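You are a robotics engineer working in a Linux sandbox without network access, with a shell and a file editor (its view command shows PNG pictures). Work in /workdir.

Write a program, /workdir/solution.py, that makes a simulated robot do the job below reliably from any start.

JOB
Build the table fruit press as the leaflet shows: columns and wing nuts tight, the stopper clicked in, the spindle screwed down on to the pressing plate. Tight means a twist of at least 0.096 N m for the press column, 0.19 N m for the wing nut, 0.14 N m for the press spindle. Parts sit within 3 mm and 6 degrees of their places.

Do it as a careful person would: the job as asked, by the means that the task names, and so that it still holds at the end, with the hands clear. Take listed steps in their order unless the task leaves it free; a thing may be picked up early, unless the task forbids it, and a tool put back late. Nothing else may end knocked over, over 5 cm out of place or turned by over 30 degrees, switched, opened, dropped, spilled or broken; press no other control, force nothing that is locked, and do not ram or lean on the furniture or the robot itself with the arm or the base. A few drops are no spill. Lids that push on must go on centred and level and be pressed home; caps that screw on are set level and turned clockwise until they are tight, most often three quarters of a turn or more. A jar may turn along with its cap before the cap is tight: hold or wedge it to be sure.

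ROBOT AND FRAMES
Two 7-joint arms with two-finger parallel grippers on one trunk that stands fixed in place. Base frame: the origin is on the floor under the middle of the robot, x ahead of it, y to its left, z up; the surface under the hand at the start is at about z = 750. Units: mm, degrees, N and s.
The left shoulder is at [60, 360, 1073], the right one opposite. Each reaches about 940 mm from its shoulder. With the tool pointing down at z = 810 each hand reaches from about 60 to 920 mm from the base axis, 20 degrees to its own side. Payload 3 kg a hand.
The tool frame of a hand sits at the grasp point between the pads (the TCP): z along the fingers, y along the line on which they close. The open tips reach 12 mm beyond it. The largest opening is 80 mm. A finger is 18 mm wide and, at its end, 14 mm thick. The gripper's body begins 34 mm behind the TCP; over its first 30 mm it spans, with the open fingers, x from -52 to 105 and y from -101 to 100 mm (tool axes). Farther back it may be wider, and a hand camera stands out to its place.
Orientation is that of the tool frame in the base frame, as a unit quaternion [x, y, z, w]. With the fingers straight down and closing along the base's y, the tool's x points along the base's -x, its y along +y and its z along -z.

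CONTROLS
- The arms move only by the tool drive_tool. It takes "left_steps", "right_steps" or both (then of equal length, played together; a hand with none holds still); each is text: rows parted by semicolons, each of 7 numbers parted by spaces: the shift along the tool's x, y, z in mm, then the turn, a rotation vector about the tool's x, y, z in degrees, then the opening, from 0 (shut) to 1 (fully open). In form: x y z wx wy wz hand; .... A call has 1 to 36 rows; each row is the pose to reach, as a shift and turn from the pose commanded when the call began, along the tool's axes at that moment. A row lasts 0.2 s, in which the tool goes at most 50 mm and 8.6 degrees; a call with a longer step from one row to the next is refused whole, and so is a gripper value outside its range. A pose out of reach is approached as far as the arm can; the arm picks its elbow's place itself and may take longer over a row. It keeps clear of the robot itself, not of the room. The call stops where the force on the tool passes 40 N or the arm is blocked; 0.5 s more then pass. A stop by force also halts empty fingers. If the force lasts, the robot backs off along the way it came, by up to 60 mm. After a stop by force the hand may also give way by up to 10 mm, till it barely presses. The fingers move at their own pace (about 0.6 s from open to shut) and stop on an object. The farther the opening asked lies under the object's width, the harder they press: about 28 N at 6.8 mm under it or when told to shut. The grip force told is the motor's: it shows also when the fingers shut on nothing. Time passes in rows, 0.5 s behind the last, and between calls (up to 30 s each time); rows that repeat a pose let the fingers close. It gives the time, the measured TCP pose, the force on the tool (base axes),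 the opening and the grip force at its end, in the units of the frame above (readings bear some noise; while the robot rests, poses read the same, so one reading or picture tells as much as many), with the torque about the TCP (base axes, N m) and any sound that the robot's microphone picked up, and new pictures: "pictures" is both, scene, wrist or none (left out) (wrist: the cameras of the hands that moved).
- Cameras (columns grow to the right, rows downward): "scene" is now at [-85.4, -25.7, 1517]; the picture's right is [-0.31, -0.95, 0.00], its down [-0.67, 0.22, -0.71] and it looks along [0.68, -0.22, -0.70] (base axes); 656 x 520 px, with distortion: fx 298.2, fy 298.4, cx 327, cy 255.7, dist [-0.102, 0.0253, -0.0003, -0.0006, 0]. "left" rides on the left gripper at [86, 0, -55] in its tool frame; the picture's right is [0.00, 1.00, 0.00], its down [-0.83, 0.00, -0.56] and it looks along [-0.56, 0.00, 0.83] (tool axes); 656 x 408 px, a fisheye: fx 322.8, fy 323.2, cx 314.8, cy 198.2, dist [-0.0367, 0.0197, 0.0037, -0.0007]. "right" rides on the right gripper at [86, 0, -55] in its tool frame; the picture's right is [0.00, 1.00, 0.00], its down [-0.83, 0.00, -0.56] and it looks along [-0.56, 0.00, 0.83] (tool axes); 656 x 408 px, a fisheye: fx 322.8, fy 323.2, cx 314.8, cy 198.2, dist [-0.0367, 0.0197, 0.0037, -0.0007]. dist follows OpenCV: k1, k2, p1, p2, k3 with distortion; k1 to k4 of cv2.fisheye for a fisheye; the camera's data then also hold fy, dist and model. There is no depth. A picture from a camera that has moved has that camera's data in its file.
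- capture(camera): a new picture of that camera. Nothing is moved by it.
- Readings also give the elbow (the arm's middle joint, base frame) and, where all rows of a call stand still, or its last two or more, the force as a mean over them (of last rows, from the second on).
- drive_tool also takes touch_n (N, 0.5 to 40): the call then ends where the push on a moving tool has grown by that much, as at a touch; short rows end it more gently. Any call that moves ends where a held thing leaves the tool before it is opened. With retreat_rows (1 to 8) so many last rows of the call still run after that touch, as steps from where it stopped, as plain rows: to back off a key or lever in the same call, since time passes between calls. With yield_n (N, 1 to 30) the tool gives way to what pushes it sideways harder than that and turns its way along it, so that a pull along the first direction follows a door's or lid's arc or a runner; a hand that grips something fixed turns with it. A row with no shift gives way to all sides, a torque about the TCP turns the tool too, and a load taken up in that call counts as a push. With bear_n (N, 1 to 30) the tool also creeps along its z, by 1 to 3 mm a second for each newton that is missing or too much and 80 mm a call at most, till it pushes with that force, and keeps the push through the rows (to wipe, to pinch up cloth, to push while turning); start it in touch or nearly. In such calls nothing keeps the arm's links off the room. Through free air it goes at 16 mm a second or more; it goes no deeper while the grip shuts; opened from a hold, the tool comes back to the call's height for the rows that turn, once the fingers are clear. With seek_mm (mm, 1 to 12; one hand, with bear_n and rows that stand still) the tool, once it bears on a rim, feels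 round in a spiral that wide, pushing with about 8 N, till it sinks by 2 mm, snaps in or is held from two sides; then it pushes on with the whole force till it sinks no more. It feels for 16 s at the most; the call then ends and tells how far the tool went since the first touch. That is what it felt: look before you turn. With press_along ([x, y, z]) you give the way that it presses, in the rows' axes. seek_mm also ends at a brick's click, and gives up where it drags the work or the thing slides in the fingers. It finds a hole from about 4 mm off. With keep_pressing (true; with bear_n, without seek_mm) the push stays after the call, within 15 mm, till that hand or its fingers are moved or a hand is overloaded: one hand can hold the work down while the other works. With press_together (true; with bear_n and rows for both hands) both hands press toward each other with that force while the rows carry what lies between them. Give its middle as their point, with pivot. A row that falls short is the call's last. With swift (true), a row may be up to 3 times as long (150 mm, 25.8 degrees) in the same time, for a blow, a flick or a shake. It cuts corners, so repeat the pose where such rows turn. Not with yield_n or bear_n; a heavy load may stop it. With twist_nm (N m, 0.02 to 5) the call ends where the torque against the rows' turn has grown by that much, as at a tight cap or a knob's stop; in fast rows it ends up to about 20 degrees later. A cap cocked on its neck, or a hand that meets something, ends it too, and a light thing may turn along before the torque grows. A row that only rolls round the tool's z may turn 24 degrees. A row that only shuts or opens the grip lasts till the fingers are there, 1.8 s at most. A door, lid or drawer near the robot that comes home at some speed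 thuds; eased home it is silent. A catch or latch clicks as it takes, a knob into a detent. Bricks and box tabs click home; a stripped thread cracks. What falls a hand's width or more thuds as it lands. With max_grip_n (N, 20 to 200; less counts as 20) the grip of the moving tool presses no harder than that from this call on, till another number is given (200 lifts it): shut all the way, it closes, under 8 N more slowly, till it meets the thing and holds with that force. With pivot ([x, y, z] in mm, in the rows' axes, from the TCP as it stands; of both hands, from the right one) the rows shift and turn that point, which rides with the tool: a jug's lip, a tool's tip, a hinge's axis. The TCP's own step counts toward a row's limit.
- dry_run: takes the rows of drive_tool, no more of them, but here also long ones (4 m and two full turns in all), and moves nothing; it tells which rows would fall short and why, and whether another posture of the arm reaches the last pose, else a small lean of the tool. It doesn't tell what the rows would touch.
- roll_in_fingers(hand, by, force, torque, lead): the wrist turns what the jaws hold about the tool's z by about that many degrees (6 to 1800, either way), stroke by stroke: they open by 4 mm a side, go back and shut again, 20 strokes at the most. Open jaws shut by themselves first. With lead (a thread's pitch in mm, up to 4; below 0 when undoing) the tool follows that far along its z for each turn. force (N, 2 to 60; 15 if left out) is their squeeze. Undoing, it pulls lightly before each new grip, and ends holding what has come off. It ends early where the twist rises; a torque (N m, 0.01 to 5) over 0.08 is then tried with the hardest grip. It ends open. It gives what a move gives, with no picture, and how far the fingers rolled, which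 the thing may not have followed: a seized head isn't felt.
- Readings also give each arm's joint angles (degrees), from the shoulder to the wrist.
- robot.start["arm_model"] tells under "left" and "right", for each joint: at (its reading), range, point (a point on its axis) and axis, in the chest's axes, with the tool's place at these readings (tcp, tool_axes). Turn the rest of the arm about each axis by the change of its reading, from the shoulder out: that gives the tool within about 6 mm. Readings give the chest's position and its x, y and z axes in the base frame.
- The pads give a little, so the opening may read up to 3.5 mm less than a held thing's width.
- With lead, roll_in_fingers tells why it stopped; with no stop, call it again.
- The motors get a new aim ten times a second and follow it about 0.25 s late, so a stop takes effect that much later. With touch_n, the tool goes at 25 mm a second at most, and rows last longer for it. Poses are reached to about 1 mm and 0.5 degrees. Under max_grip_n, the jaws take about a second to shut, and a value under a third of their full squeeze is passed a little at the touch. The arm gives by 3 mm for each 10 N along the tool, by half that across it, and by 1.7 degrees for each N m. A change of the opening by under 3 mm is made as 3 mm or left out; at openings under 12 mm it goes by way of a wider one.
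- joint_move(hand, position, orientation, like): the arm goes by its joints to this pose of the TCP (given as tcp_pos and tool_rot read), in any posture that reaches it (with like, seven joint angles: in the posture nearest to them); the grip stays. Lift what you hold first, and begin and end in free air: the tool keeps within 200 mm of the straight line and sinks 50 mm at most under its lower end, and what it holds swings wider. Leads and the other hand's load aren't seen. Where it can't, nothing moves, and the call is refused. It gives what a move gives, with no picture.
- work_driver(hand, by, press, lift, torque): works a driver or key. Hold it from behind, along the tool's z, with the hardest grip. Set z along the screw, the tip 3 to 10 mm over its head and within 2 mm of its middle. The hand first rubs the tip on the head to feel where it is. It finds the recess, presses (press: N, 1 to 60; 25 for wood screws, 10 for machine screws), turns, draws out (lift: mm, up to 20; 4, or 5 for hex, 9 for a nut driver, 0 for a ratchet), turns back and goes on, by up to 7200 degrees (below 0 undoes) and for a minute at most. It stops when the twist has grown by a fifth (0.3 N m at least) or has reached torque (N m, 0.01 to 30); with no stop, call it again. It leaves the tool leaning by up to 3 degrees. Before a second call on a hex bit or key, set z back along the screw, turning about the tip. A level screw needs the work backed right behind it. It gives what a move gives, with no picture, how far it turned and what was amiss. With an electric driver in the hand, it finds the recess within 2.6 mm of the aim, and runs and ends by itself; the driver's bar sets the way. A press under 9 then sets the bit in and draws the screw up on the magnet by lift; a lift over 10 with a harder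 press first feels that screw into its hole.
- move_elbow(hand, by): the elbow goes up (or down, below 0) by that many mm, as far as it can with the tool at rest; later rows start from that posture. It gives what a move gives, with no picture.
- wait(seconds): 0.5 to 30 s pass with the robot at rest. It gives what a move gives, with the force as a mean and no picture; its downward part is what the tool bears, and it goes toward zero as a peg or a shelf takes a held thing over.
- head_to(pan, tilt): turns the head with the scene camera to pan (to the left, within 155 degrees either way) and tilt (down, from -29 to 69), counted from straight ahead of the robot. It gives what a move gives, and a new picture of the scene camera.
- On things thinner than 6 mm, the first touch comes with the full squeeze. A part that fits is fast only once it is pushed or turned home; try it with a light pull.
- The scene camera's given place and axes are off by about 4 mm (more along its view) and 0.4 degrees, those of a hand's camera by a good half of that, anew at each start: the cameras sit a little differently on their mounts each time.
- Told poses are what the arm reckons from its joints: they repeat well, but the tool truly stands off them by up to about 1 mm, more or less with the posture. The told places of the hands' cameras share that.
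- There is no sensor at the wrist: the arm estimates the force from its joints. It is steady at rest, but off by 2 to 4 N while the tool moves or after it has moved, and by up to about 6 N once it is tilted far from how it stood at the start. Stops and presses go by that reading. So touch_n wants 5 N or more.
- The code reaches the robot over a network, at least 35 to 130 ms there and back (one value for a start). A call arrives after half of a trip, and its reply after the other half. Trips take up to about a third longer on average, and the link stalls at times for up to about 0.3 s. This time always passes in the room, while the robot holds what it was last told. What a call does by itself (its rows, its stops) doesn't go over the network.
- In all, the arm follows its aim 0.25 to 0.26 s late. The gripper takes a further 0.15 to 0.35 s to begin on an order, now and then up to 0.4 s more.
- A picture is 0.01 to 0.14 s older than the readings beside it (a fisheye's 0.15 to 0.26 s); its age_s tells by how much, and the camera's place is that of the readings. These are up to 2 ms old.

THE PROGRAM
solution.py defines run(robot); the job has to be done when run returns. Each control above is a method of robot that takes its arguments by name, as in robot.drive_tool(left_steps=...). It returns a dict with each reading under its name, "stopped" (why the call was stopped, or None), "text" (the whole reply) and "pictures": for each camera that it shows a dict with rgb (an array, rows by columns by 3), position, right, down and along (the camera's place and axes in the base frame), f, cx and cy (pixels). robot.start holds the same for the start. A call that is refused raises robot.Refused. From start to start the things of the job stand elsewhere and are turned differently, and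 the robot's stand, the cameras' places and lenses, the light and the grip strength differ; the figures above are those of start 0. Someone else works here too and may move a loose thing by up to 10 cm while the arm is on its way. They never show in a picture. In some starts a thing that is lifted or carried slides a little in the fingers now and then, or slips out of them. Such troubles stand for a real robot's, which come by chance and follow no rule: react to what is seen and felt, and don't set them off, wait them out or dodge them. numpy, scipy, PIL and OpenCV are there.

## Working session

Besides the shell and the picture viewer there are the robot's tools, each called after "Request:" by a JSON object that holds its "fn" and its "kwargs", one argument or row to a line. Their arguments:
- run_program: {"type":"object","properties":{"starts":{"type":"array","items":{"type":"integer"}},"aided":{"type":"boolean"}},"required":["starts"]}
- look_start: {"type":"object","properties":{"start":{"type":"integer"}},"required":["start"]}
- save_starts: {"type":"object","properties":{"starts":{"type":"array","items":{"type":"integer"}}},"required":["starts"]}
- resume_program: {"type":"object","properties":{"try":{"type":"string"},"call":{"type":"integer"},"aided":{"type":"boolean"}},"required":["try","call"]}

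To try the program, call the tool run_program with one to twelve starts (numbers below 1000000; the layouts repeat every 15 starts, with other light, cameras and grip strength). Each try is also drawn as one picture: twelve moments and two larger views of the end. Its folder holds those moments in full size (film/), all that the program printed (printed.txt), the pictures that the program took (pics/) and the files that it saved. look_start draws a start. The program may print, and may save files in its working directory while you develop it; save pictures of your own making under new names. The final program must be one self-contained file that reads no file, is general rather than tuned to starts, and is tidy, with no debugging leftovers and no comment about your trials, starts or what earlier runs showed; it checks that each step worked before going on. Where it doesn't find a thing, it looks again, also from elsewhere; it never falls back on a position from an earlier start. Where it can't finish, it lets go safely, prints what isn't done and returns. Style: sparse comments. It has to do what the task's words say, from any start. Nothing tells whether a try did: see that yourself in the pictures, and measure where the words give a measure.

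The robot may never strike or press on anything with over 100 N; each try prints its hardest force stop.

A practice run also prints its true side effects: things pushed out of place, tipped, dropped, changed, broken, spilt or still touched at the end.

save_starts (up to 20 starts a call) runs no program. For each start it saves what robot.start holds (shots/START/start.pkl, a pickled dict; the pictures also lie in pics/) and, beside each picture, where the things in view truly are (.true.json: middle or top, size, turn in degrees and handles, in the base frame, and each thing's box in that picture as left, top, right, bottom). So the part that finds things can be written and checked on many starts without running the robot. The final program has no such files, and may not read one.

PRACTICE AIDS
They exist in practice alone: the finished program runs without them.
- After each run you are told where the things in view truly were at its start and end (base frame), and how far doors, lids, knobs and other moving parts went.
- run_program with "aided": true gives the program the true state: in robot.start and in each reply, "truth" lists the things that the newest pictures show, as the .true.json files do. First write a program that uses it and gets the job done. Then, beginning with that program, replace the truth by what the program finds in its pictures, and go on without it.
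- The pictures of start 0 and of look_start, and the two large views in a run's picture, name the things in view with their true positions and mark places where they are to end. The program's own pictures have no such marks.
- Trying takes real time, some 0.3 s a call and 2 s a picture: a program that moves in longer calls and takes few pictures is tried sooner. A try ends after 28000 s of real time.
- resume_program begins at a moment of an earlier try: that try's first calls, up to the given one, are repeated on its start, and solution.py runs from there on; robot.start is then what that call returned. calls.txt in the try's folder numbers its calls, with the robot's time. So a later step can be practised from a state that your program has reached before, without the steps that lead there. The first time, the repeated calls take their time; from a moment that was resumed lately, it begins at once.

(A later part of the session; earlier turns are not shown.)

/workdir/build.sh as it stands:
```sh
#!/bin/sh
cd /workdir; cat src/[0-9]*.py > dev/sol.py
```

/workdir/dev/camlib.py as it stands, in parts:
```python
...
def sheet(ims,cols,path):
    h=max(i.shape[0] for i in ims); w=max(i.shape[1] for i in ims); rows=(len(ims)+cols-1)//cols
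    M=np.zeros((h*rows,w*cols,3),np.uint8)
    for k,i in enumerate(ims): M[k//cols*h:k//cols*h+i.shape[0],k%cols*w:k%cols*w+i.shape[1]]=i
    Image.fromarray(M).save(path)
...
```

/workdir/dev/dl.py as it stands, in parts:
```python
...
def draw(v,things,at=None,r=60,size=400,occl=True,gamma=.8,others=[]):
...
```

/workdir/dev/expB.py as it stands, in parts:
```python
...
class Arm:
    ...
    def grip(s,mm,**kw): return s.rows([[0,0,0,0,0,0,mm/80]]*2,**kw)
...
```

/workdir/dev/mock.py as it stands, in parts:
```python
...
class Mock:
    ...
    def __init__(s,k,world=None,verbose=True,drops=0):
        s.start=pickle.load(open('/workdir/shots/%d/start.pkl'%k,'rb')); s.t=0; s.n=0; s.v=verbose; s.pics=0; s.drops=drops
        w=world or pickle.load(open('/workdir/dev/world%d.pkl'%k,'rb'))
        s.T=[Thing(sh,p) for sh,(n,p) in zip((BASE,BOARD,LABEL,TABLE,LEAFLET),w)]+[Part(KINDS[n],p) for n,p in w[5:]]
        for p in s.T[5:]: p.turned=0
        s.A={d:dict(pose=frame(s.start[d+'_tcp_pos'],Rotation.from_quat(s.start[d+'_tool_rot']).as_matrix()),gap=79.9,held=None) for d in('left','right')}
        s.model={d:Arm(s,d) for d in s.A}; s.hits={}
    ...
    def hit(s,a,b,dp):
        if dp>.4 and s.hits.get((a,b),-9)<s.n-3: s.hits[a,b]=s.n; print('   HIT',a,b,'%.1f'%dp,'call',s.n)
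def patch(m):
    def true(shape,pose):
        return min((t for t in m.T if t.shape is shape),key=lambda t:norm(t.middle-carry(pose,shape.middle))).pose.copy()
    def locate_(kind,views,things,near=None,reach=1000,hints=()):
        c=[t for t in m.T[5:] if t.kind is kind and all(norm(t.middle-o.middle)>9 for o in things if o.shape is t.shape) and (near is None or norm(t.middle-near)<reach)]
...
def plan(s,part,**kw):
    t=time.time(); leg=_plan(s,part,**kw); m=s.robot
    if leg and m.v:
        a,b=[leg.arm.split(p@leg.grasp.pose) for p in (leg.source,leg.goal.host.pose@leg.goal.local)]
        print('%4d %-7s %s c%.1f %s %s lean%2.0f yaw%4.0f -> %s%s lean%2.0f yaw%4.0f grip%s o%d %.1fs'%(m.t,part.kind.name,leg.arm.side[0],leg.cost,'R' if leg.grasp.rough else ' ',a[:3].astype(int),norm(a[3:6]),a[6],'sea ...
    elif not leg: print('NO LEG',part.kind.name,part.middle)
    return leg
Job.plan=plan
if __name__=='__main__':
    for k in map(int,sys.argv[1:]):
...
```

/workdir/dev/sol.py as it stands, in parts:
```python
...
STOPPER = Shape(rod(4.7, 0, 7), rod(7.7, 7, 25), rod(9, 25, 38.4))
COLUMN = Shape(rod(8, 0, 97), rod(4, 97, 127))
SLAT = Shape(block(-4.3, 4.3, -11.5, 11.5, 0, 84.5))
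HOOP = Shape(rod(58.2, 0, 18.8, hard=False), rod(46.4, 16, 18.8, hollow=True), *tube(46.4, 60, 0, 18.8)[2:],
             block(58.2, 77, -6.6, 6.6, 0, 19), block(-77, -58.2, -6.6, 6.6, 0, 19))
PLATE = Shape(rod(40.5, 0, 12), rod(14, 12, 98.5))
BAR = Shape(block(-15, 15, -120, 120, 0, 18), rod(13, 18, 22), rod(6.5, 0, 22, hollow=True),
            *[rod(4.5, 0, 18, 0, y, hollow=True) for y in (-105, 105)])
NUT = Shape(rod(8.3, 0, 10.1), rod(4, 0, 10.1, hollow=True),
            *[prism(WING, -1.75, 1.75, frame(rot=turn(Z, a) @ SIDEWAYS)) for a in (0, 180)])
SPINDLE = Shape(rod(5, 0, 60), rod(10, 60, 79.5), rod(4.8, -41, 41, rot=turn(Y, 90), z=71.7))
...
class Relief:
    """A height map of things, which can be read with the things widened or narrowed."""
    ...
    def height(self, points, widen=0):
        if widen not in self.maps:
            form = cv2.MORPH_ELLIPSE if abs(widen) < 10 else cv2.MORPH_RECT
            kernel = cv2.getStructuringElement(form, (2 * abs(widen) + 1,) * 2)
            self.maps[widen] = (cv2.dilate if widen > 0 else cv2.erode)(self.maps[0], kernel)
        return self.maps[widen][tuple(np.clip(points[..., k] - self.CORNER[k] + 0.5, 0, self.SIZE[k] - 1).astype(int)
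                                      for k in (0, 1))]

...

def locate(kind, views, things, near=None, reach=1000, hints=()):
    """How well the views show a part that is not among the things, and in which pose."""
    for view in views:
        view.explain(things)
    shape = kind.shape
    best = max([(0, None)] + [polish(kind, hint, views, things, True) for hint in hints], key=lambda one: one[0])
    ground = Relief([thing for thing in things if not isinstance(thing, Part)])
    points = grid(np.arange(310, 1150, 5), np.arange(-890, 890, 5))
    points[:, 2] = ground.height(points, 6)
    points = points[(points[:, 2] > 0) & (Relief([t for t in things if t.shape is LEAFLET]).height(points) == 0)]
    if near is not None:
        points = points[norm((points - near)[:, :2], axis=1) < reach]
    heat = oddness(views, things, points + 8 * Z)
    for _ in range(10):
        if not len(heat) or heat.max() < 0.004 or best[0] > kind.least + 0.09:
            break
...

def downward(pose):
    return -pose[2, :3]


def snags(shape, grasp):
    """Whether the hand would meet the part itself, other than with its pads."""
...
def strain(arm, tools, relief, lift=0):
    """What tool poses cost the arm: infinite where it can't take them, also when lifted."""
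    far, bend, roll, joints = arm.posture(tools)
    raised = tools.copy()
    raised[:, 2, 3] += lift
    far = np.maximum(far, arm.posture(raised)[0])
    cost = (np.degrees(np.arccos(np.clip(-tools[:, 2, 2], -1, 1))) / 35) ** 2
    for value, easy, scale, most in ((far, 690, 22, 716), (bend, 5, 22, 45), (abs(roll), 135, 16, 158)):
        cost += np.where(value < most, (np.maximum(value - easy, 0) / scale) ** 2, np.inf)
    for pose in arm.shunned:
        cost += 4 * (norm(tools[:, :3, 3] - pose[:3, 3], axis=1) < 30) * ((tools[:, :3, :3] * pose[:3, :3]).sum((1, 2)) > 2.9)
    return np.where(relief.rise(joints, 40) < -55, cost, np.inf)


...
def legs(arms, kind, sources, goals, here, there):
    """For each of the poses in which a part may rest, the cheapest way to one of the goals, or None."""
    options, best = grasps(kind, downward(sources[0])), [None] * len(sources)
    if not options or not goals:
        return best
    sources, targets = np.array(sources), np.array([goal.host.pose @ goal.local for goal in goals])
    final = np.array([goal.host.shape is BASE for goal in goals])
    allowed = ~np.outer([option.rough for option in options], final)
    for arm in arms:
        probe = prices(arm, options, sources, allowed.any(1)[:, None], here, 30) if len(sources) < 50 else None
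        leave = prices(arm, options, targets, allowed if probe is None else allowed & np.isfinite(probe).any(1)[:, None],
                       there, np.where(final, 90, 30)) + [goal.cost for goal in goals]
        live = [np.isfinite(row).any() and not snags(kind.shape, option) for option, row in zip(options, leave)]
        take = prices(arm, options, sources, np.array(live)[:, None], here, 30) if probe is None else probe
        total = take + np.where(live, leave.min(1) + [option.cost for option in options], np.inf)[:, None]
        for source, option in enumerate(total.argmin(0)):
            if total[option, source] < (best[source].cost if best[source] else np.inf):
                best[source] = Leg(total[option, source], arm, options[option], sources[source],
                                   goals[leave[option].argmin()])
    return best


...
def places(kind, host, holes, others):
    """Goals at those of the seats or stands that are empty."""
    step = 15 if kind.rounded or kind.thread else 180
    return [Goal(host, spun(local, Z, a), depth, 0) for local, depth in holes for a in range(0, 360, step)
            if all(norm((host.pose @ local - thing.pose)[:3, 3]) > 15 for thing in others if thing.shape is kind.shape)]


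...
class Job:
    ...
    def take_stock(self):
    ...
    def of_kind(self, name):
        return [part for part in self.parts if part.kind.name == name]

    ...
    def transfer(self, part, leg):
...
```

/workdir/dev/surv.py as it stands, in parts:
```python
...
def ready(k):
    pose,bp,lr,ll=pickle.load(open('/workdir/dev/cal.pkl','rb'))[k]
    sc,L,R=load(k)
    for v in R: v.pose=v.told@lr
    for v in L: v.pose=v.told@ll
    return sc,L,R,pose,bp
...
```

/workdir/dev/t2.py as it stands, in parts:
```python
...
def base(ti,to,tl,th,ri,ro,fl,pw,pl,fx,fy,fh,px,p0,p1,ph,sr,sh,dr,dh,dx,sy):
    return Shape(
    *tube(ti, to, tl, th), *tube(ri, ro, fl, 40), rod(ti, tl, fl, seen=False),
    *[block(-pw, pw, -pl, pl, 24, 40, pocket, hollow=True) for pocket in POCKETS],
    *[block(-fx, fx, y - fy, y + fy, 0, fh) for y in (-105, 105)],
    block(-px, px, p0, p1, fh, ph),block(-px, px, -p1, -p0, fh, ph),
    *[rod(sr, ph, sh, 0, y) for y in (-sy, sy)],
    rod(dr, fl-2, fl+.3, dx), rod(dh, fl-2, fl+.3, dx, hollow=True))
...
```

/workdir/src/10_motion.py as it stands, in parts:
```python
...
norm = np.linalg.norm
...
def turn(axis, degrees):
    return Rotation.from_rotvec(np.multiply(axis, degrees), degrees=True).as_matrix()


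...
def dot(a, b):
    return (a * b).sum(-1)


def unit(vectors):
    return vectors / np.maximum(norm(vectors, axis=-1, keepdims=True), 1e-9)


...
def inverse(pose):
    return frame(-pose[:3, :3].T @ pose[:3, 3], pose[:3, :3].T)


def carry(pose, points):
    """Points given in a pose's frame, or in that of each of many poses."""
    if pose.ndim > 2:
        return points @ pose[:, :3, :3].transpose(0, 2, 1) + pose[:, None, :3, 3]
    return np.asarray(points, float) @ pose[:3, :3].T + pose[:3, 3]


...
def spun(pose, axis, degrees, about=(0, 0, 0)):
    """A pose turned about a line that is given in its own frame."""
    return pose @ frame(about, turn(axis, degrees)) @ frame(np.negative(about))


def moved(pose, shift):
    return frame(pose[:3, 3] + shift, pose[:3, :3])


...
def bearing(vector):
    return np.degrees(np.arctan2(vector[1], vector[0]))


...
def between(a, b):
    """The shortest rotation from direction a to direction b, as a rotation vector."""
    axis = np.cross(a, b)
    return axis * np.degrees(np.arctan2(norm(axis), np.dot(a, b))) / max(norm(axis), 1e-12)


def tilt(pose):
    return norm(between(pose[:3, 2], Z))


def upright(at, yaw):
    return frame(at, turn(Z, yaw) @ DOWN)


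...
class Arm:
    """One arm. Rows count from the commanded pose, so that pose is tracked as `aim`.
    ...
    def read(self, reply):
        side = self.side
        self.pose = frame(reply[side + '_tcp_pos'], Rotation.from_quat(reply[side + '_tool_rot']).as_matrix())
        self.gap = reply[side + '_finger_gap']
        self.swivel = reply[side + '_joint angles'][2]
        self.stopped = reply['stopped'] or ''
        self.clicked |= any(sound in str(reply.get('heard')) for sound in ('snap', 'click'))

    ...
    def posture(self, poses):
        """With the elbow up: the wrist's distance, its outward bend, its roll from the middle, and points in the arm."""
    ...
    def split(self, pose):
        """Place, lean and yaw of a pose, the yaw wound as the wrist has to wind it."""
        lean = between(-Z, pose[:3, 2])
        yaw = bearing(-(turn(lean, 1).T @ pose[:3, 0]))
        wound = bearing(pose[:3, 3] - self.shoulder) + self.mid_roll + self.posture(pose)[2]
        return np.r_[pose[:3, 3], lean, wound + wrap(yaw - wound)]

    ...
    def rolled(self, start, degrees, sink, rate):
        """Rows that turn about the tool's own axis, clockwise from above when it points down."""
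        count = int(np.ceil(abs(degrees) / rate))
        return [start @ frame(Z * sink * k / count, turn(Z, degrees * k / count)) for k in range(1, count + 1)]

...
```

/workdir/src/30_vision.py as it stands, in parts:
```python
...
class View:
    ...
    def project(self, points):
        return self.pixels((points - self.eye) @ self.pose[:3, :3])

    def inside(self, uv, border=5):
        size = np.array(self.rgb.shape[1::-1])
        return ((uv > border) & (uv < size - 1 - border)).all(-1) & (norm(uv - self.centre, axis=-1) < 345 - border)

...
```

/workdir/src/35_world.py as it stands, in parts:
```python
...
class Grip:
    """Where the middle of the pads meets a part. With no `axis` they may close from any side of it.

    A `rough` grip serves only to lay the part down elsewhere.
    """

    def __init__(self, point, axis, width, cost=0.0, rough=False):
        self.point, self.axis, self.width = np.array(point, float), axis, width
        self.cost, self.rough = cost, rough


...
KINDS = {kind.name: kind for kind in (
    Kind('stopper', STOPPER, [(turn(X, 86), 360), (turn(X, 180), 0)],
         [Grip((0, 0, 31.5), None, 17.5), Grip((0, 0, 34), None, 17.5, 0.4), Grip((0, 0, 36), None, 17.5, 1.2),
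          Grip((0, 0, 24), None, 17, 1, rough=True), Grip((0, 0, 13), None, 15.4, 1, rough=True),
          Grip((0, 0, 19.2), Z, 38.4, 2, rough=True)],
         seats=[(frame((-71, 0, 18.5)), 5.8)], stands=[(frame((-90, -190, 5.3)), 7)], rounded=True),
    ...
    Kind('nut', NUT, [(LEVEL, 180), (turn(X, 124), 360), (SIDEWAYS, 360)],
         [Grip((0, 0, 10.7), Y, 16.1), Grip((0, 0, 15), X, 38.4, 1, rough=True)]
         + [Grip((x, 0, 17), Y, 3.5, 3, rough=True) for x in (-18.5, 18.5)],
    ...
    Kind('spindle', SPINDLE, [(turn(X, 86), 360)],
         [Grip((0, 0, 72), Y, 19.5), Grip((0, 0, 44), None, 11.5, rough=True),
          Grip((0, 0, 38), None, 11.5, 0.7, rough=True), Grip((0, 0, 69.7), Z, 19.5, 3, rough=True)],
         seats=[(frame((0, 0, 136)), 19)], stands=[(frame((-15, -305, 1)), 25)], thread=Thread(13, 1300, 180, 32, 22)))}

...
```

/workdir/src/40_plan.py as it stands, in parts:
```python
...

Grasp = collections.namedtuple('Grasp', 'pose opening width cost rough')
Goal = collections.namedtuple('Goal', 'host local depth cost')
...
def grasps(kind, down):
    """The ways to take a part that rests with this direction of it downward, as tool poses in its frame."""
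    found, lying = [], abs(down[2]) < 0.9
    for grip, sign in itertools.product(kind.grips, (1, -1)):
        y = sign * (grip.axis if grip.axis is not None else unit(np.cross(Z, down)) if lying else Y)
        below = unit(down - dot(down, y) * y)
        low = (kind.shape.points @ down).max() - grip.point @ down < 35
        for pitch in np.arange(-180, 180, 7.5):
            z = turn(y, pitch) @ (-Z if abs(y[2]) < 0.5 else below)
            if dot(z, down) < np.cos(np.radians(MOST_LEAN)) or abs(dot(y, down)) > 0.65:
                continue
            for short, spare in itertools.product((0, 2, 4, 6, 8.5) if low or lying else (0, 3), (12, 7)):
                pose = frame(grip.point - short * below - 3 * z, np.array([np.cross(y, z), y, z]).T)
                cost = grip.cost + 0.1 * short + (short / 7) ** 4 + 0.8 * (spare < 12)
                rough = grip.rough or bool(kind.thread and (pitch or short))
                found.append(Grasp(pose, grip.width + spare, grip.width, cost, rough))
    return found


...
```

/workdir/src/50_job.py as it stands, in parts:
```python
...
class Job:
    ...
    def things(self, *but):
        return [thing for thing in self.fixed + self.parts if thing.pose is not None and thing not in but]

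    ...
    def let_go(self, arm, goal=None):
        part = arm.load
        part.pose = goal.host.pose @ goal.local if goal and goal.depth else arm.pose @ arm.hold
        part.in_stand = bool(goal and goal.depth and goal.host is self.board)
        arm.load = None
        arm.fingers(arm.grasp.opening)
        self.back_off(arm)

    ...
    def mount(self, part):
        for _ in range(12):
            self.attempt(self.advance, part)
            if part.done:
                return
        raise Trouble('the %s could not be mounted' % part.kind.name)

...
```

```bash
cd /workdir; python3 - <<'E'
def sub(f,a,b,n=1):
    s=open(f).read(); assert s.count(a)>=1,(f,a); open(f,'w').write(s.replace(a,b) if n==0 else s.replace(a,b,n))
w='src/35_world.py'; p='src/40_plan.py'; j='src/50_job.py'
sub(w,"""def locate(kind""",'''def grounded(shape, pose, ground):
    """A pose that is all but level, or all but on the ground, made so."""
    if tilt(pose) < 4 and np.ptp(ground.height(carry(pose, shape.points))) < 1:
        pose = spun(pose, between(Z, -downward(pose)), 1, shape.middle)
    rise = ground.rise(carry(pose, shape.points), -2)
    return moved(pose, rise * Z) if abs(rise) < 2.5 else pose


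def locate(kind''')
sub(w,"""key=lambda one: one[0])
    return best
""","""key=lambda one: one[0])
    return best[0], None if best[1] is None else grounded(shape, best[1], ground)
""")
sub(p,"""def downward(pose):
    return -pose[2, :3]


""","")
sub('src/10_motion.py',"def upright(at, yaw):","def downward(pose):\n    return -pose[2, :3]\n\n\ndef upright(at, yaw):")
sub(p,"cost = (np.degrees(np.arccos(np.clip(-tools[:, 2, 2], -1, 1))) / 35) ** 2","cost = (np.degrees(np.arccos(np.clip(-tools[:, 2, 2], -1, 1))) / 35) ** 2 + abs(roll) / 900")
sub(p,"""        for source, option in enumerate(total.argmin(0)):""","""        total += norm(sources[:, :3, 3] - arm.pose[:3, 3], axis=1) / 1200
        for source, option in enumerate(total.argmin(0)):""")
sub('dev/mock.py',"        for p in s.T[5:]: p.turned=0\n","        for p in s.T[5:]: p.turned=0; p.pose=grounded(p.shape,p.pose,Relief(s.T[:5]))\n")
sub('dev/mock.py',"print('   HIT',a,b,'%.1f'%dp,'call',s.n)","print('   HIT',a,b,'%.1f'%dp,'call',s.n,[f.name for f in traceback.extract_stack() if f.filename.endswith('sol.py')][-4:])")
E
sh build.sh; (timeout 560 python3 dev/mock.py 1 2 > /tmp/a.txt &  timeout 560 python3 dev/mock.py 5 > /tmp/b.txt; wait); cat /tmp/a.txt /tmp/b.txt
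```

```text
== layout 1
  47 stopper r c9.1   [ 803 -217  777] lean11 yaw  86 -> spot[ 788 -387  777] lean11 yaw -90 grip[ 0.  7. 33.] o12 8.2s
  66 stopper r c4.8   [ 788 -388  777] lean26 yaw  90 -> seat[554 -56 813] lean60 yaw 150 grip[-0.  7. 33.] o12 0.2s
  95 column  r c0.2   [ 615 -249  858] lean 0 yaw  45 -> seat[ 630 -164  898] lean 0 yaw  60 grip[ 0.  0. 97.] o12 0.1s
 150 column  r c0.2   [ 680 -249  858] lean 0 yaw  60 -> seat[630  45 898] lean 0 yaw  75 grip[ 0.  0. 97.] o12 0.1s
 213 slat    l c0.4   [608 312 846] lean 0 yaw -90 -> seat[580 -59 866] lean 0 yaw -90 grip[ 0.  0. 81.] o11 0.4s
 232 slat    l c0.4   [552 312 846] lean 0 yaw -90 -> seat[680 -59 866] lean 0 yaw -90 grip[ 0.  0. 81.] o11 0.2s
 249 slat    l c0.4   [608 266 846] lean 0 yaw -90 -> seat[590 -89 866] lean 0 yaw -54 grip[ 0.  0. 81.] o11 0.3s
 268 slat    l c0.4   [552 266 846] lean 0 yaw -90 -> seat[671 -89 866] lean 0 yaw-126 grip[ 0.  0. 81.] o11 0.1s
 288 slat    l c0.5   [608 220 846] lean 0 yaw -90 -> seat[590 -30 866] lean 0 yaw  54 grip[ 0.  0. 81.] o11 0.2s
 311 slat    r c0.8   [552 220 846] lean 0 yaw  90 -> seat[671 -30 866] lean 0 yaw 126 grip[ 0.  0. 81.] o11 0.2s
 331 slat    r c1.1   [608 174 846] lean 7 yaw  90 -> seat[ 646 -107  866] lean 8 yaw  18 grip[ 0.  0. 81.] o11 0.2s
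 350 slat    r c1.1   [552 175 849] lean15 yaw  90 -> seat[ 614 -107  869] lean15 yaw 162 grip[ 0.  1. 84.] o11 0.2s
 372 slat    l c1.3   [608 128 846] lean 7 yaw -90 -> seat[646 -12 866] lean 8 yaw-198 grip[ 0.  0. 81.] o11 0.2s
 392 slat    l c1.0   [552 127 846] lean 8 yaw -90 -> seat[614 -12 866] lean 7 yaw-162 grip[ 0. -0. 81.] o11 0.1s
 416 hoop    l c0.2   [755 299 777] lean 2 yaw -30 -> seat[560 -59 870] lean 0 yaw   0 grip[70.  0. 16.] o12 0.4s
 440 plate   r c0.3   [ 700 -500  844] lean 7 yaw  75 -> seat[630 -59 872] lean 8 yaw  60 grip[ 0.  0. 87.] o11 0.7s
 462 bar     r c3.2   [ 780 -131  787] lean 0 yaw  90 -> seat[ 630 -131  910] lean 0 yaw  90 grip[  0. -72.  16.] o12 0.4s
 482 nut     r c0.2   [ 677 -310  775] lean 0 yaw  88 -> seat[630  45 933] lean 0 yaw  90 grip[ 0.  0. 14.] o12 0.2s
 582 nut     r c0.2   [ 743 -300  775] lean 0 yaw  -5 -> seat[ 630 -164  933] lean 0 yaw  45 grip[ 0.  0. 14.] o12 0.1s
 681 spindle r c13.6 R [ 483 -429  776] lean 2 yaw  76 -> spot[ 512 -518  769] lean15 yaw -25 grip[ 4. -6. 46.] o12 5.8s
 700 spindle r c8.1 R [ 513 -517  767] lean26 yaw 150 -> stand[ 611 -357  808] lean60 yaw 120 grip[-0. -9. 46.] o12 0.4s
 716 spindle r c0.1   [ 615 -364  837] lean 0 yaw  30 -> seat[630 -59 972] lean 0 yaw  75 grip[ 0.  0. 75.] o12 0.1s
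The press is built.
sim 804 calls 420 pics 110 cpu 59
== layout 2
NO LEG spindle [ 534.08 -264.25  770.75]
spindle: the spindle can not be moved
NO LEG spindle [ 534.08 -264.25  770.75]
spindle: the spindle can not be moved
NO LEG spindle [ 534.08 -264.25  770.75]
spindle: the spindle can not be moved
  69 stopper r c7.0   [ 729 -336  780] lean34 yaw -80 -> seat[ 552 -108  817] lean52 yaw -15 grip[ 0.  8. 36.] o12 0.2s
   HIT reach (391, 3, -164) 1.0 call 43 ['reach_for', 'travel', 'go', 'drive']
   HIT reach (402, -3, -164) 1.0 call 43 ['reach_for', 'travel', 'go', 'drive']
  96 column  r c0.2   [ 616 -300  859] lean 0 yaw  45 -> seat[ 631 -215  899] lean 0 yaw  60 grip[ 0.  0. 97.] o12 0.1s
 153 column  r c0.2   [ 681 -300  859] lean 0 yaw  60 -> seat[631  -5 899] lean 0 yaw  75 grip[ 0.  0. 97.] o12 0.1s
 215 slat    l c0.5   [610 261 847] lean 0 yaw -90 -> seat[ 581 -110  867] lean 0 yaw -90 grip[ 0.  0. 81.] o11 0.3s
 233 slat    l c0.4   [554 261 847] lean 0 yaw -90 -> seat[ 591 -139  867] lean 0 yaw -54 grip[ 0.  0. 81.] o11 0.2s
 252 slat    l c0.5   [610 215 847] lean 7 yaw -90 -> seat[ 681 -110  867] lean 7 yaw -90 grip[ 0.  0. 81.] o11 0.2s
 269 slat    l c0.5   [554 215 847] lean 0 yaw -90 -> seat[591 -81 867] lean 0 yaw  54 grip[ 0.  0. 81.] o11 0.1s
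 288 slat    l c1.0   [610 169 847] lean 0 yaw -90 -> seat[ 671 -140  867] lean 0 yaw-126 grip[ 0.  0. 81.] o11 0.1s
 308 slat    l c1.1   [554 169 847] lean 8 yaw -90 -> seat[647 -63 867] lean 8 yaw -18 grip[ 0. -0. 81.] o11 0.1s
 324 slat    l c1.0   [610 123 847] lean 8 yaw -90 -> seat[615 -63 867] lean 7 yaw-162 grip[ 0. -0. 81.] o11 0.1s
 343 slat    l c1.0   [554 122 850] lean15 yaw -90 -> seat[ 615 -157  870] lean15 yaw-198 grip[ 0. -1. 84.] o11 0.1s
 361 slat    l c1.7   [610  77 847] lean 0 yaw -90 -> seat[672 -81 867] lean 0 yaw-234 grip[ 0.  0. 81.] o11 0.1s
 385 slat    r c1.3   [554  78 847] lean 7 yaw  90 -> seat[ 647 -158  867] lean 8 yaw  18 grip[ 0.  0. 81.] o11 0.2s
 414 hoop    l c0.3   [741 323 776] lean 8 yaw -47 -> seat[ 561 -110  871] lean 0 yaw  -0 grip[70.  0. 16.] o12 0.2s
 440 plate   r c0.1   [ 644 -486  849] lean 0 yaw  36 -> seat[ 631 -110  873] lean 0 yaw  60 grip[ 0.  0. 87.] o11 0.5s
 460 bar     r c3.2   [ 781 -182  788] lean 0 yaw  90 -> seat[ 631 -182  911] lean 0 yaw  90 grip[  0. -72.  16.] o12 0.3s
 480 nut     r c0.1   [ 793 -283  776] lean 0 yaw  56 -> seat[ 631 -215  933] lean 0 yaw  60 grip[ 0.  0. 14.] o12 0.1s
 578 nut     r c0.2   [ 786 -431  776] lean 0 yaw   0 -> seat[631  -5 933] lean 0 yaw  90 grip[ 0.  0. 14.] o12 0.1s
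NO LEG spindle [ 534.08 -264.25  770.75]
spindle: no hand gets at it
NO LEG spindle [ 534.08 -264.25  770.75]
spindle: no hand gets at it
NO LEG spindle [ 534.08 -264.25  770.75]
spindle: no hand gets at it
NO LEG spindle [ 534.08 -264.25  770.75]
spindle: no hand gets at it
NO LEG spindle [ 534.08 -264.25  770.75]
spindle: no hand gets at it
NO LEG spindle [ 534.08 -264.25  770.75]
spindle: no hand gets at it
NO LEG spindle [ 534.08 -264.25  770.75]
spindle: no hand gets at it
NO LEG spindle [ 534.08 -264.25  770.75]
spindle: no hand gets at it
NO LEG spindle [ 534.08 -264.25  770.75]
spindle: no hand gets at it
NO LEG spindle [ 534.08 -264.25  770.75]
spindle: no hand gets at it
NO LEG spindle [ 534.08 -264.25  770.75]
spindle: no hand gets at it
NO LEG spindle [ 534.08 -264.25  770.75]
spindle: no hand gets at it
Stopped: the spindle could not be mounted
Not done: spindle
sim 754 calls 402 pics 120 cpu 44
== layout 5
NO LEG nut [ 573.24 -378.59  757.69]
nut: the nut can not be moved
NO LEG nut [ 573.24 -378.59  757.69]
nut: the nut can not be moved
NO LEG nut [ 573.24 -378.59  757.69]
nut: the nut can not be moved
  68 stopper r c5.1   [ 739 -521  779] lean26 yaw -37 -> seat[ 651 -154  813] lean60 yaw 150 grip[ 0.  9. 33.] o12 0.3s
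  97 column  r c0.2   [ 714 -348  858] lean 0 yaw  45 -> seat[729 -53 898] lean 0 yaw  75 grip[ 0.  0. 97.] o12 0.1s
 154 column  r c0.3   [ 779 -348  858] lean 0 yaw  45 -> seat[ 729 -263  898] lean 0 yaw  60 grip[ 0.  0. 97.] o12 0.1s
 215 slat    l c0.9   [706 213 846] lean15 yaw -90 -> seat[ 679 -157  866] lean15 yaw -90 grip[ 0.  1. 81.] o11 0.2s
 234 slat    l c1.0   [650 213 846] lean15 yaw -90 -> seat[ 688 -187  866] lean15 yaw -54 grip[ 0.  1. 81.] o11 0.2s
 253 slat    l c1.2   [706 167 849] lean15 yaw -90 -> seat[ 713 -111  869] lean15 yaw  18 grip[ 0.  1. 84.] o11 0.1s
 274 slat    r c1.1   [650 166 846] lean 0 yaw  90 -> seat[ 689 -129  866] lean 0 yaw  54 grip[ 0.  0. 81.] o11 0.3s
 293 slat    r c1.1   [706 120 846] lean15 yaw  90 -> seat[ 779 -159  866] lean15 yaw  90 grip[ 0. -1. 81.] o11 0.1s
 310 slat    r c0.4   [650 120 846] lean 0 yaw  90 -> seat[ 770 -129  866] lean 0 yaw 126 grip[ 0.  0. 81.] o11 0.1s
 329 slat    r c1.6   [706  75 846] lean 7 yaw  90 -> seat[ 745 -205  866] lean 8 yaw  18 grip[ 0.  0. 81.] o11 0.1s
 345 slat    r c1.1   [650  75 846] lean 7 yaw  90 -> seat[ 745 -111  866] lean 8 yaw -18 grip[ 0.  0. 81.] o11 0.2s
 368 slat    l c2.3   [706  30 846] lean30 yaw  90 -> seat[ 712 -205  866] lean30 yaw-198 grip[ 0.  1. 81.] o11 0.2s
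 395 slat    r c1.8   [650  29 849] lean15 yaw  90 -> seat[ 770 -187  869] lean15 yaw  54 grip[ 0.  1. 84.] o11 0.2s
 424 hoop    l c0.4   [782 178 778] lean 7 yaw-128 -> seat[ 659 -158  870] lean 7 yaw-180 grip[-70.   0.  16.] o12 0.2s
 451 plate   r c1.7   [ 910 -510  848] lean22 yaw 170 -> seat[ 729 -157  872] lean23 yaw  75 grip[ 1.  0. 87.] o11 0.2s
 474 bar     r c7.0   [ 878 -231  789] lean11 yaw  91 -> seat[ 729 -230  912] lean 7 yaw  90 grip[  0. -72.  18.] o12 0.2s
 497 nut     r c0.2   [ 601 -481  775] lean 2 yaw -28 -> seat[ 729 -263  932] lean 0 yaw  45 grip[ 0.  0. 14.] o12 0.1s
NO LEG nut [ 573.24 -378.59  757.69]
nut: no hand gets at it
NO LEG nut [ 573.24 -378.59  757.69]
nut: no hand gets at it
NO LEG nut [ 573.24 -378.59  757.69]
nut: no hand gets at it
NO LEG nut [ 573.24 -378.59  757.69]
nut: no hand gets at it
NO LEG nut [ 573.24 -378.59  757.69]
nut: no hand gets at it
NO LEG nut [ 573.24 -378.59  757.69]
nut: no hand gets at it
NO LEG nut [ 573.24 -378.59  757.69]
nut: no hand gets at it
NO LEG nut [ 573.24 -378.59  757.69]
nut: no hand gets at it
NO LEG nut [ 573.24 -378.59  757.69]
nut: no hand gets at it
NO LEG nut [ 573.24 -378.59  757.69]
nut: no hand gets at it
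NO LEG nut [ 573.24 -378.59  757.69]
nut: no hand gets at it
NO LEG nut [ 573.24 -378.59  757.69]
nut: no hand gets at it
Stopped: the nut could not be mounted
Not done: nut, spindle
sim 668 calls 350 pics 114 cpu 66
```

```bash
cd /workdir; cat > dev/t17.py <<'E'
from mock import *
m=Mock(1); patch(m); j=Job(m); j.take_stock()
p=j.of_kind('column')[0]
leg=j.plan(p); a=j.right
g=[g for g in places(p.kind,j.base,p.kind.seats,[]) if g.local[1,3]<0]
g=min(g,key=lambda g:abs(a.split(j.base.pose@g.local@leg.grasp.pose)[6]-30))
d=Arm.drive
def dr(s,poses,o,**k):
    r=d(s,poses,o,**k); print(len(poses),o[-1],k,s.posture(s.pose)[2].round(1),s.pose[:3,3],s.stopped); return r
Arm.drive=dr
j.transfer(p,leg._replace(goal=g))
E
python3 dev/t17.py
```

```text
  41 column  r c0.4   [ 615 -249  858] lean 0 yaw  45 -> seat[ 630 -164  898] lean 0 yaw  60 grip[ 0.  0. 97.] o12 0.2s
12 27.7 {'swift': True} -11.2 [ 615.49 -249.68  893.62] 
1 27.7 {} -11.2 [ 615.49 -249.68  882.62] 
6 27.7 {'touch_n': 7} -11.2 [ 615.48 -249.68  858.62] 
2 0 {} -11.2 [ 615.48 -249.68  858.62] 
2 0 {} -11.2 [ 615.48 -249.68  882.62] 
11 0 {'swift': True} -33.9 [ 630.8  -164.71  918.13] 
6 0 {} 11.1 [ 630.8  -164.71  911.13] 
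4 0 {'touch_n': 6} 11.1 [ 630.8  -164.71  898.76] touch on the row
7 0 {'swift': True, 'twist_nm': 0.4} -150.0 [ 630.8  -164.71  898.1 ] 
2 25 {} -150.0 [ 630.8  -164.71  898.1 ] 
13 25 {'swift': True} 150.0 [ 630.8  -164.71  898.24] 
16 0 {'swift': True, 'twist_nm': 0.4} -150.0 [ 630.8  -164.71  897.01] 
2 25 {} -150.0 [ 630.8  -164.71  897.01] 
13 25 {'swift': True} 150.0 [ 630.8  -164.72  897.04] 
16 0 {'swift': True, 'twist_nm': 0.4} -150.0 [ 630.8  -164.72  895.81] 
2 25 {} -150.0 [ 630.8  -164.72  895.81] 
13 25 {'swift': True} 150.0 [ 630.8  -164.72  895.82] 
9 0 {'swift': True, 'twist_nm': 0.4} 11.2 [ 630.8  -164.72  895.25] 
2 25 {} 11.2 [ 630.8  -164.72  895.25] 
6 25 {'swift': True} 150.0 [ 630.8  -164.72  895.25] 
4 24.96 {} 150.0 [ 630.8  -164.72  930.25] 
```

```bash
cd /workdir; python3 - <<'E'
def sub(f,a,b,n=1):
    s=open(f).read(); assert s.count(a)>=1,(f,a); open(f,'w').write(s.replace(a,b) if n==0 else s.replace(a,b,n))
sub('dev/mock.py',"""        return min((t for t in m.T if t.shape is shape),key=lambda t:norm(t.middle-carry(pose,shape.middle))).pose.copy()
""","""        p=min((t for t in m.T if t.shape is shape),key=lambda t:norm(t.middle-carry(pose,shape.middle))).pose.copy()
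        if shape in (STOPPER,COLUMN,PLATE): p=spun(p,Z,bearing((inverse(p)@pose)[:3,0]))
        elif shape in (SLAT,HOOP,BAR,NUT,SPINDLE) and (inverse(p)@pose)[0,0]<0: p=spun(p,Z,180)
        return p
""")
sub('dev/mock.py',"if __name__=='__main__':","""def setup(k,**kw):
    m=Mock(k,**kw); patch(m); j=Job(m); j.take_stock(); return m,j
_pr=print; _last=[None]
def qprint(*a):
    if a not in _last[-2:]: _pr(*a)
    _last.append(a)
sol.print=qprint
if __name__=='__main__':""")
sub('dev/mock.py',"print('NO LEG',part.kind.name,part.middle)","qprint('NO LEG',part.kind.name,str(part.middle))")
E
cat > dev/t18.py <<'E'
from mock import *
import surv
ims=[]
for k,name,idx in ((2,'spindle',0),(5,'nut',1),(7,'nut',None),(11,'nut',None),(13,'nut',None),(1,'spindle',0)):
    m=Mock(k); sc,L,R,_,_=surv.ready(k)
    ps=[p for p in m.T[5:] if p.kind.name==name]
    p=max(ps,key=lambda p:tilt(p.pose))
    print(k,name,'in board frame',carry(inverse(m.T[1].pose),p.middle),'axis',p.pose[:3,2],'x',p.pose[:3,0],'tilt',tilt(p.pose))
    for v in sorted((v for v in R if v.inside(v.project(p.middle),30)),key=lambda v:norm(v.eye-p.middle))[:2]:
        ims.append(draw(v,[p],p.middle,p.shape.radius+35,380))
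sheet(ims,4,'/workdir/v.png')
E
python3 dev/t18.py
```

```text
2 spindle in board frame [ -97.11 -154.      8.36] axis [-0.99 -0.14  0.08] x [ 0.15 -0.98  0.13] tilt 85.49808343057057
5 nut in board frame [-156.45 -219.35   -3.73] axis [-1.    0.1  -0.01] x [-0.09 -0.94  0.33] tilt 90.46119779141972
7 nut in board frame [-160.33 -343.41   -3.53] axis [-0.75 -0.34 -0.57] x [ 0.46 -0.89 -0.07] tilt 124.69272161842423
11 nut in board frame [-112.41 -431.38   -2.8 ] axis [ 0.35 -0.74 -0.58] x [-0.86 -0.49  0.11] tilt 125.26316279210312
13 nut in board frame [-160.89 -269.57   -4.55] axis [-0.81 -0.15 -0.57] x [ 0.17 -0.99  0.01] tilt 124.8975076090565
1 spindle in board frame [-148.1  -374.02    7.08] axis [0.23 0.95 0.22] x [ 0.78 -0.32  0.54] tilt 77.36668254854875
```

View /workdir/v.png

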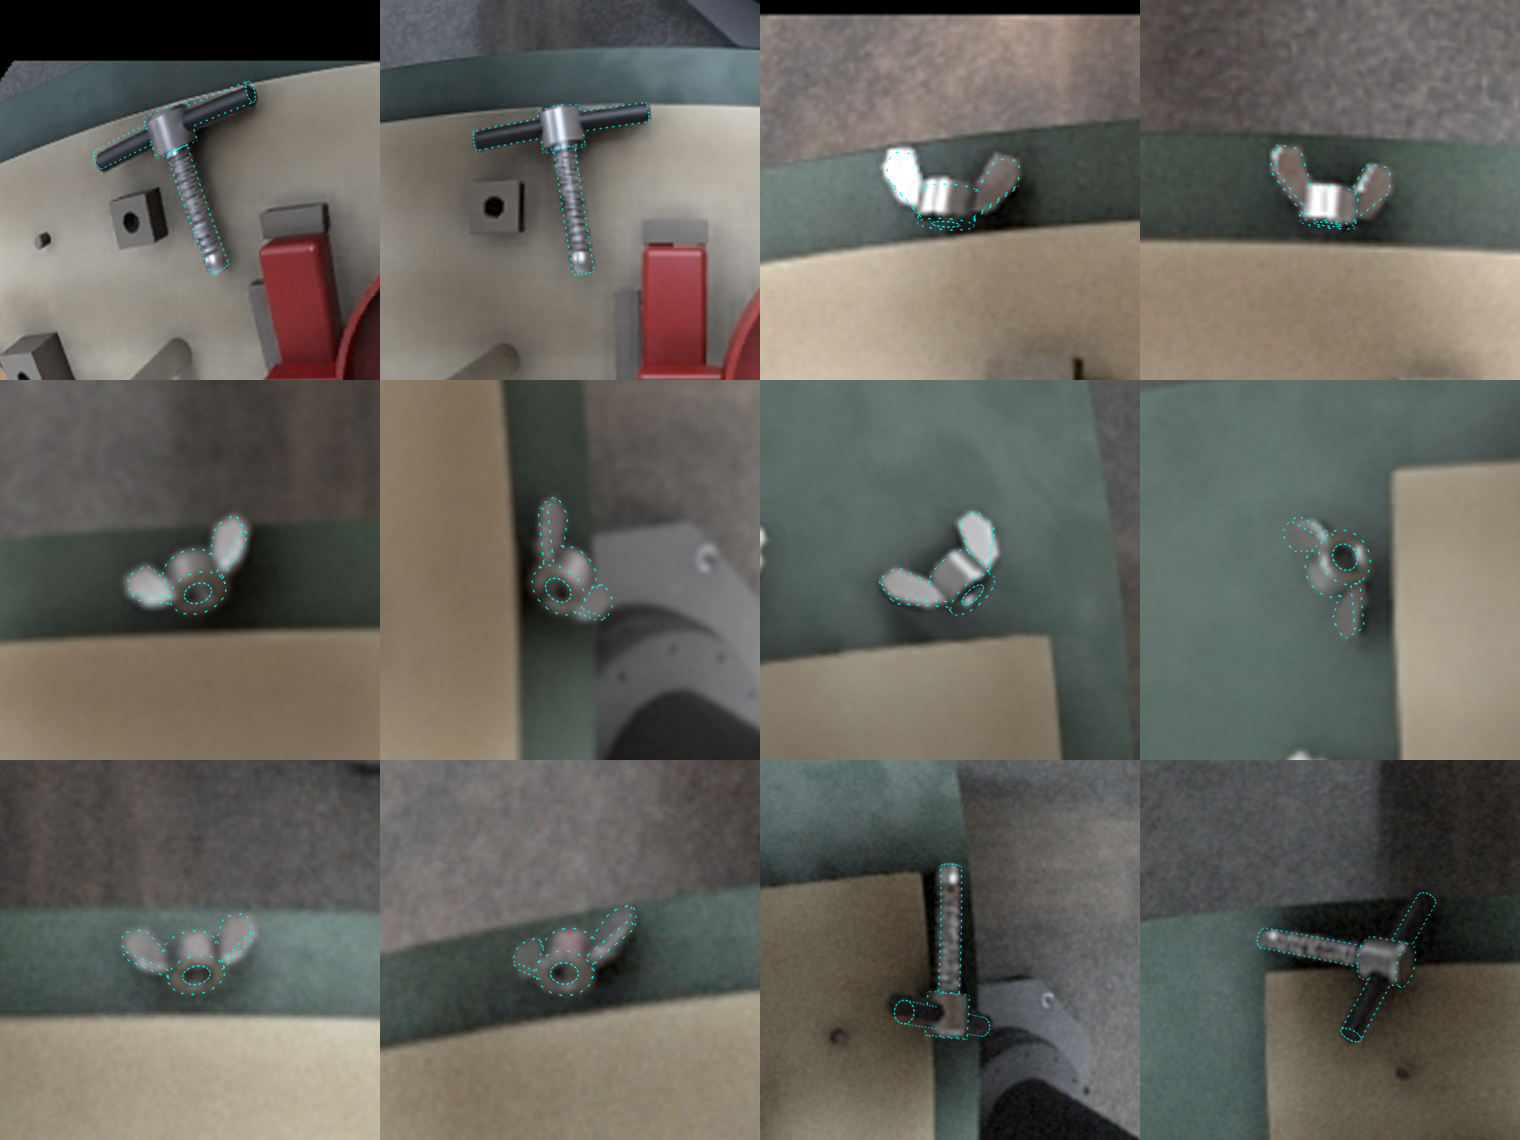

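```bash
cd /workdir; python3 - <<'E'
def sub(f,a,b,n=1):
    s=open(f).read(); assert s.count(a)>=1,(f,a); open(f,'w').write(s.replace(a,b) if n==0 else s.replace(a,b,n))
w='src/35_world.py'; p='src/40_plan.py'; j='src/50_job.py'
sub(w,'''    A `rough` grip serves only to lay the part down elsewhere.
    """

    def __init__(self, point, axis, width, cost=0.0, rough=False):
        self.point, self.axis, self.width = np.array(point, float), axis, width
        self.cost, self.rough = cost, rough
''','''    A `rough` grip serves only to lay the part down elsewhere; a `level` one closes level however the part is rolled.
    """

    def __init__(self, point, axis, width, cost=0.0, rough=False, level=False):
        self.point, self.axis, self.width = np.array(point, float), axis, width
        self.cost, self.rough, self.level = cost, rough, level
''')
sub(w,"Grip((0, 0, 15), X, 38.4, 1, rough=True)]","Grip((0, 0, 15), X, 38.4, 1, rough=True, level=True)]")
sub(w,"""         [Grip((0, 0, 72), Y, 19.5), Grip((0, 0, 44), None, 11.5, rough=True),
          Grip((0, 0, 38), None, 11.5, 0.7, rough=True), Grip((0, 0, 69.7), Z, 19.5, 3, rough=True)],
""","""         [Grip((0, 0, 72), Y, 19.5)] + [Grip((0, 0, z), None, 11.5, (44 - z) / 9, rough=True) for z in (44, 38, 28, 18)]
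         + [Grip((x, 0, 71.7), axis, 9.6, 3, rough=True) for x in (-28, 28) for axis in (Y, Z)],
""")
sub(p,"""        below = unit(down - dot(down, y) * y)
""","""        if grip.level and abs(dot(y, down)) < 0.5:
            y = unit(y - dot(y, down) * down)
        below = unit(down - dot(down, y) * y)
""")
sub(p,"z = turn(y, pitch) @ (-Z if abs(y[2]) < 0.5 else below)","z = turn(y, pitch) @ (unit(y[2] * y - Z) if abs(y[2]) < 0.5 else below)")
E
cat > dev/t19.py <<'E'
from mock import *
for a in sys.argv[1:]:
    k,name=a.split(':'); m,j=setup(int(k)); print('==',k)
    for p in j.parts:
        if p.kind.name==name:
            p.kind.thread and setattr(Job,'screw',lambda s,arm,part,t=0:(s.let_go(arm),setattr(part,'done',True)))
            try: j.mount(p)
            except Trouble as e: print(e)
        elif list(KINDS).index(p.kind.name)<list(KINDS).index(name):
            t=min(m.T[5:],key=lambda t:norm(t.middle-p.middle)); g=places(p.kind,j.base,p.kind.seats,j.things(p))[0]
            p.pose=t.pose=moved(j.base.pose@g.local,-Z*(p.kind.thread.travel if p.kind.thread else 0)); p.seat=g
E
sh build.sh; (timeout 560 python3 dev/t19.py 2:spindle 5:nut 7:nut > /tmp/a.txt &  timeout 560 python3 dev/t19.py 11:nut 13:nut 1:spindle > /tmp/b.txt; wait); cat /tmp/a.txt /tmp/b.txt
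```

```text
== 2
  47 spindle r c19.5 R [ 499 -242  780] lean23 yaw -83 -> spot[ 658 -491  783] lean30 yaw  -1 grip[-25.  11.  72.] o12 1.4s
  69 spindle r c7.7 R [ 683 -466  779] lean33 yaw  90 -> stand[ 611 -408  809] lean52 yaw 120 grip[ 0.  8. 46.] o12 0.5s
  85 spindle r c0.1   [ 615 -415  838] lean 0 yaw  30 -> seat[ 631 -110  973] lean 0 yaw  75 grip[ 0.  0. 75.] o12 0.2s
== 5
  49 nut     r c0.2   [ 601 -481  775] lean 2 yaw -28 -> seat[ 729 -263  932] lean 0 yaw  45 grip[ 0.  0. 14.] o12 0.2s
  69 nut     r c9.9 R [ 567 -378  764] lean15 yaw  -6 -> spot[ 610 -546  782] lean47 yaw -50 grip[ 2.  7. 16.] o12 1.1s
nut: the fingers did not shut on it
  83 nut     r c10.2 R [ 567 -378  764] lean15 yaw 174 -> spot[ 605 -545  782] lean47 yaw  30 grip[ 0.  7. 16.] o12 2.4s
  96 nut     r c12.4 R [ 566 -377  766] lean37 yaw  -6 -> spot[ 614 -404  781] lean39 yaw   0 grip[ 0.  8. 17.] o12 2.5s
 115 nut     r c0.7   [ 607 -404  775] lean 0 yaw  90 -> seat[729 -53 932] lean 0 yaw -75 grip[ 0.  0. 14.] o12 0.1s
== 7
  46 nut     r c0.2   [ 683 -332  775] lean 0 yaw 125 -> seat[629  45 933] lean 0 yaw  75 grip[ 0.  0. 14.] o12 0.2s
NO LEG nut [ 469.16 -403.49  758.57]
nut: no hand gets at it
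the nut could not be mounted
== 11
  47 nut     r c0.2   [ 495 -266  775] lean 0 yaw -14 -> seat[ 628 -214  933] lean 0 yaw  60 grip[ 0.  0. 14.] o12 0.1s
NO LEG nut [ 515.61 -540.49  758.85]
nut: no hand gets at it
the nut could not be mounted
== 13
  47 nut     r c0.2   [ 791 -260  775] lean 0 yaw 139 -> seat[ 679 -115  933] lean 0 yaw  45 grip[ 0.  0. 14.] o12 0.1s
NO LEG nut [ 518.93 -280.11  757.52]
the nut could not be mounted
== 1
  46 spindle r c13.6 R [ 483 -429  776] lean 2 yaw  76 -> spot[ 512 -518  769] lean15 yaw -25 grip[ 4. -6. 46.] o12 5.3s
  64 spindle r c8.1 R [ 513 -517  767] lean26 yaw 150 -> stand[ 611 -357  808] lean60 yaw 120 grip[ 0. -9. 46.] o12 0.3s
  80 spindle r c0.1   [ 615 -364  837] lean 0 yaw  30 -> seat[630 -59 972] lean 0 yaw  75 grip[ 0.  0. 75.] o12 0.1s
```

```bash
cd /workdir; python3 - <<'E'
def sub(f,a,b,n=1):
    s=open(f).read(); assert s.count(a)>=1,(f,a); open(f,'w').write(s.replace(a,b) if n==0 else s.replace(a,b,n))
w='src/35_world.py'; p='src/40_plan.py'; j='src/50_job.py'
sub(w,"Grip((0, 0, 15), X, 38.4, 1, rough=True, level=True)]","Grip((0, 0, 13.5), X, 38.4, 1, rough=True, level=True)]")
sub(p,"'pose opening width cost rough'","'pose opening width short cost rough'")
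sub(p,"Grasp(pose, grip.width + spare, grip.width, cost, rough)","Grasp(pose, grip.width + spare, grip.width, short, cost, rough)")
sub(p,"(0, 2, 4, 6, 8.5) if low","(0, 2, 4, 6, 7.5, 9) if low")
E
sh build.sh; (timeout 560 python3 dev/t19.py 5:nut 7:nut > /tmp/a.txt &  timeout 560 python3 dev/t19.py 11:nut 13:nut > /tmp/b.txt; wait); cat /tmp/a.txt /tmp/b.txt
```

```text
== 5
  49 nut     r c0.2   [ 601 -481  775] lean 2 yaw -28 -> seat[ 729 -263  932] lean 0 yaw  45 grip[ 0.  0. 14.] o12 0.2s
  69 nut     r c9.9 R [ 569 -378  764] lean15 yaw  -6 -> spot[ 610 -547  781] lean47 yaw -50 grip[ 2.  7. 14.] o12 1.7s
nut: the fingers did not shut on it
  83 nut     r c10.8 R [ 569 -378  764] lean 7 yaw 174 -> spot[ 604 -616  768] lean54 yaw  30 grip[ 0.  7. 14.] o12 6.3s
  96 nut     r c11.9 R [ 568 -378  766] lean30 yaw 174 -> spot[ 603 -406  782] lean32 yaw  30 grip[ 0.  9. 15.] o12 6.1s
 110 nut     r c12.3 R [ 568 -378  766] lean37 yaw  -6 -> spot[ 614 -404  780] lean39 yaw   0 grip[ 0.  8. 15.] o12 6.0s
 129 nut     r c0.7   [ 607 -404  775] lean 0 yaw  90 -> seat[729 -53 932] lean 0 yaw -75 grip[ 0.  0. 14.] o12 0.2s
== 7
  46 nut     r c0.2   [ 683 -332  775] lean 0 yaw 125 -> seat[629  45 933] lean 0 yaw  75 grip[ 0.  0. 14.] o12 0.2s
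NO LEG nut [ 469.16 -403.49  758.57]
nut: no hand gets at it
the nut could not be mounted
== 11
  47 nut     r c0.2   [ 495 -266  775] lean 0 yaw -14 -> seat[ 628 -214  933] lean 0 yaw  60 grip[ 0.  0. 14.] o12 0.2s
NO LEG nut [ 515.61 -540.49  758.85]
nut: no hand gets at it
the nut could not be mounted
== 13
  47 nut     r c0.2   [ 791 -260  775] lean 0 yaw 139 -> seat[ 679 -115  933] lean 0 yaw  45 grip[ 0.  0. 14.] o12 0.2s
  70 nut     l c14.8 R [ 514 -280  766] lean50 yaw-170 -> spot[ 549 -285  778] lean47 yaw -31 grip[ 0. 10.  9.] o12 4.4s
  97 nut     r c0.6   [ 557 -290  775] lean 0 yaw  60 -> seat[679  94 933] lean 0 yaw  60 grip[ 0.  0. 14.] o12 0.3s
```

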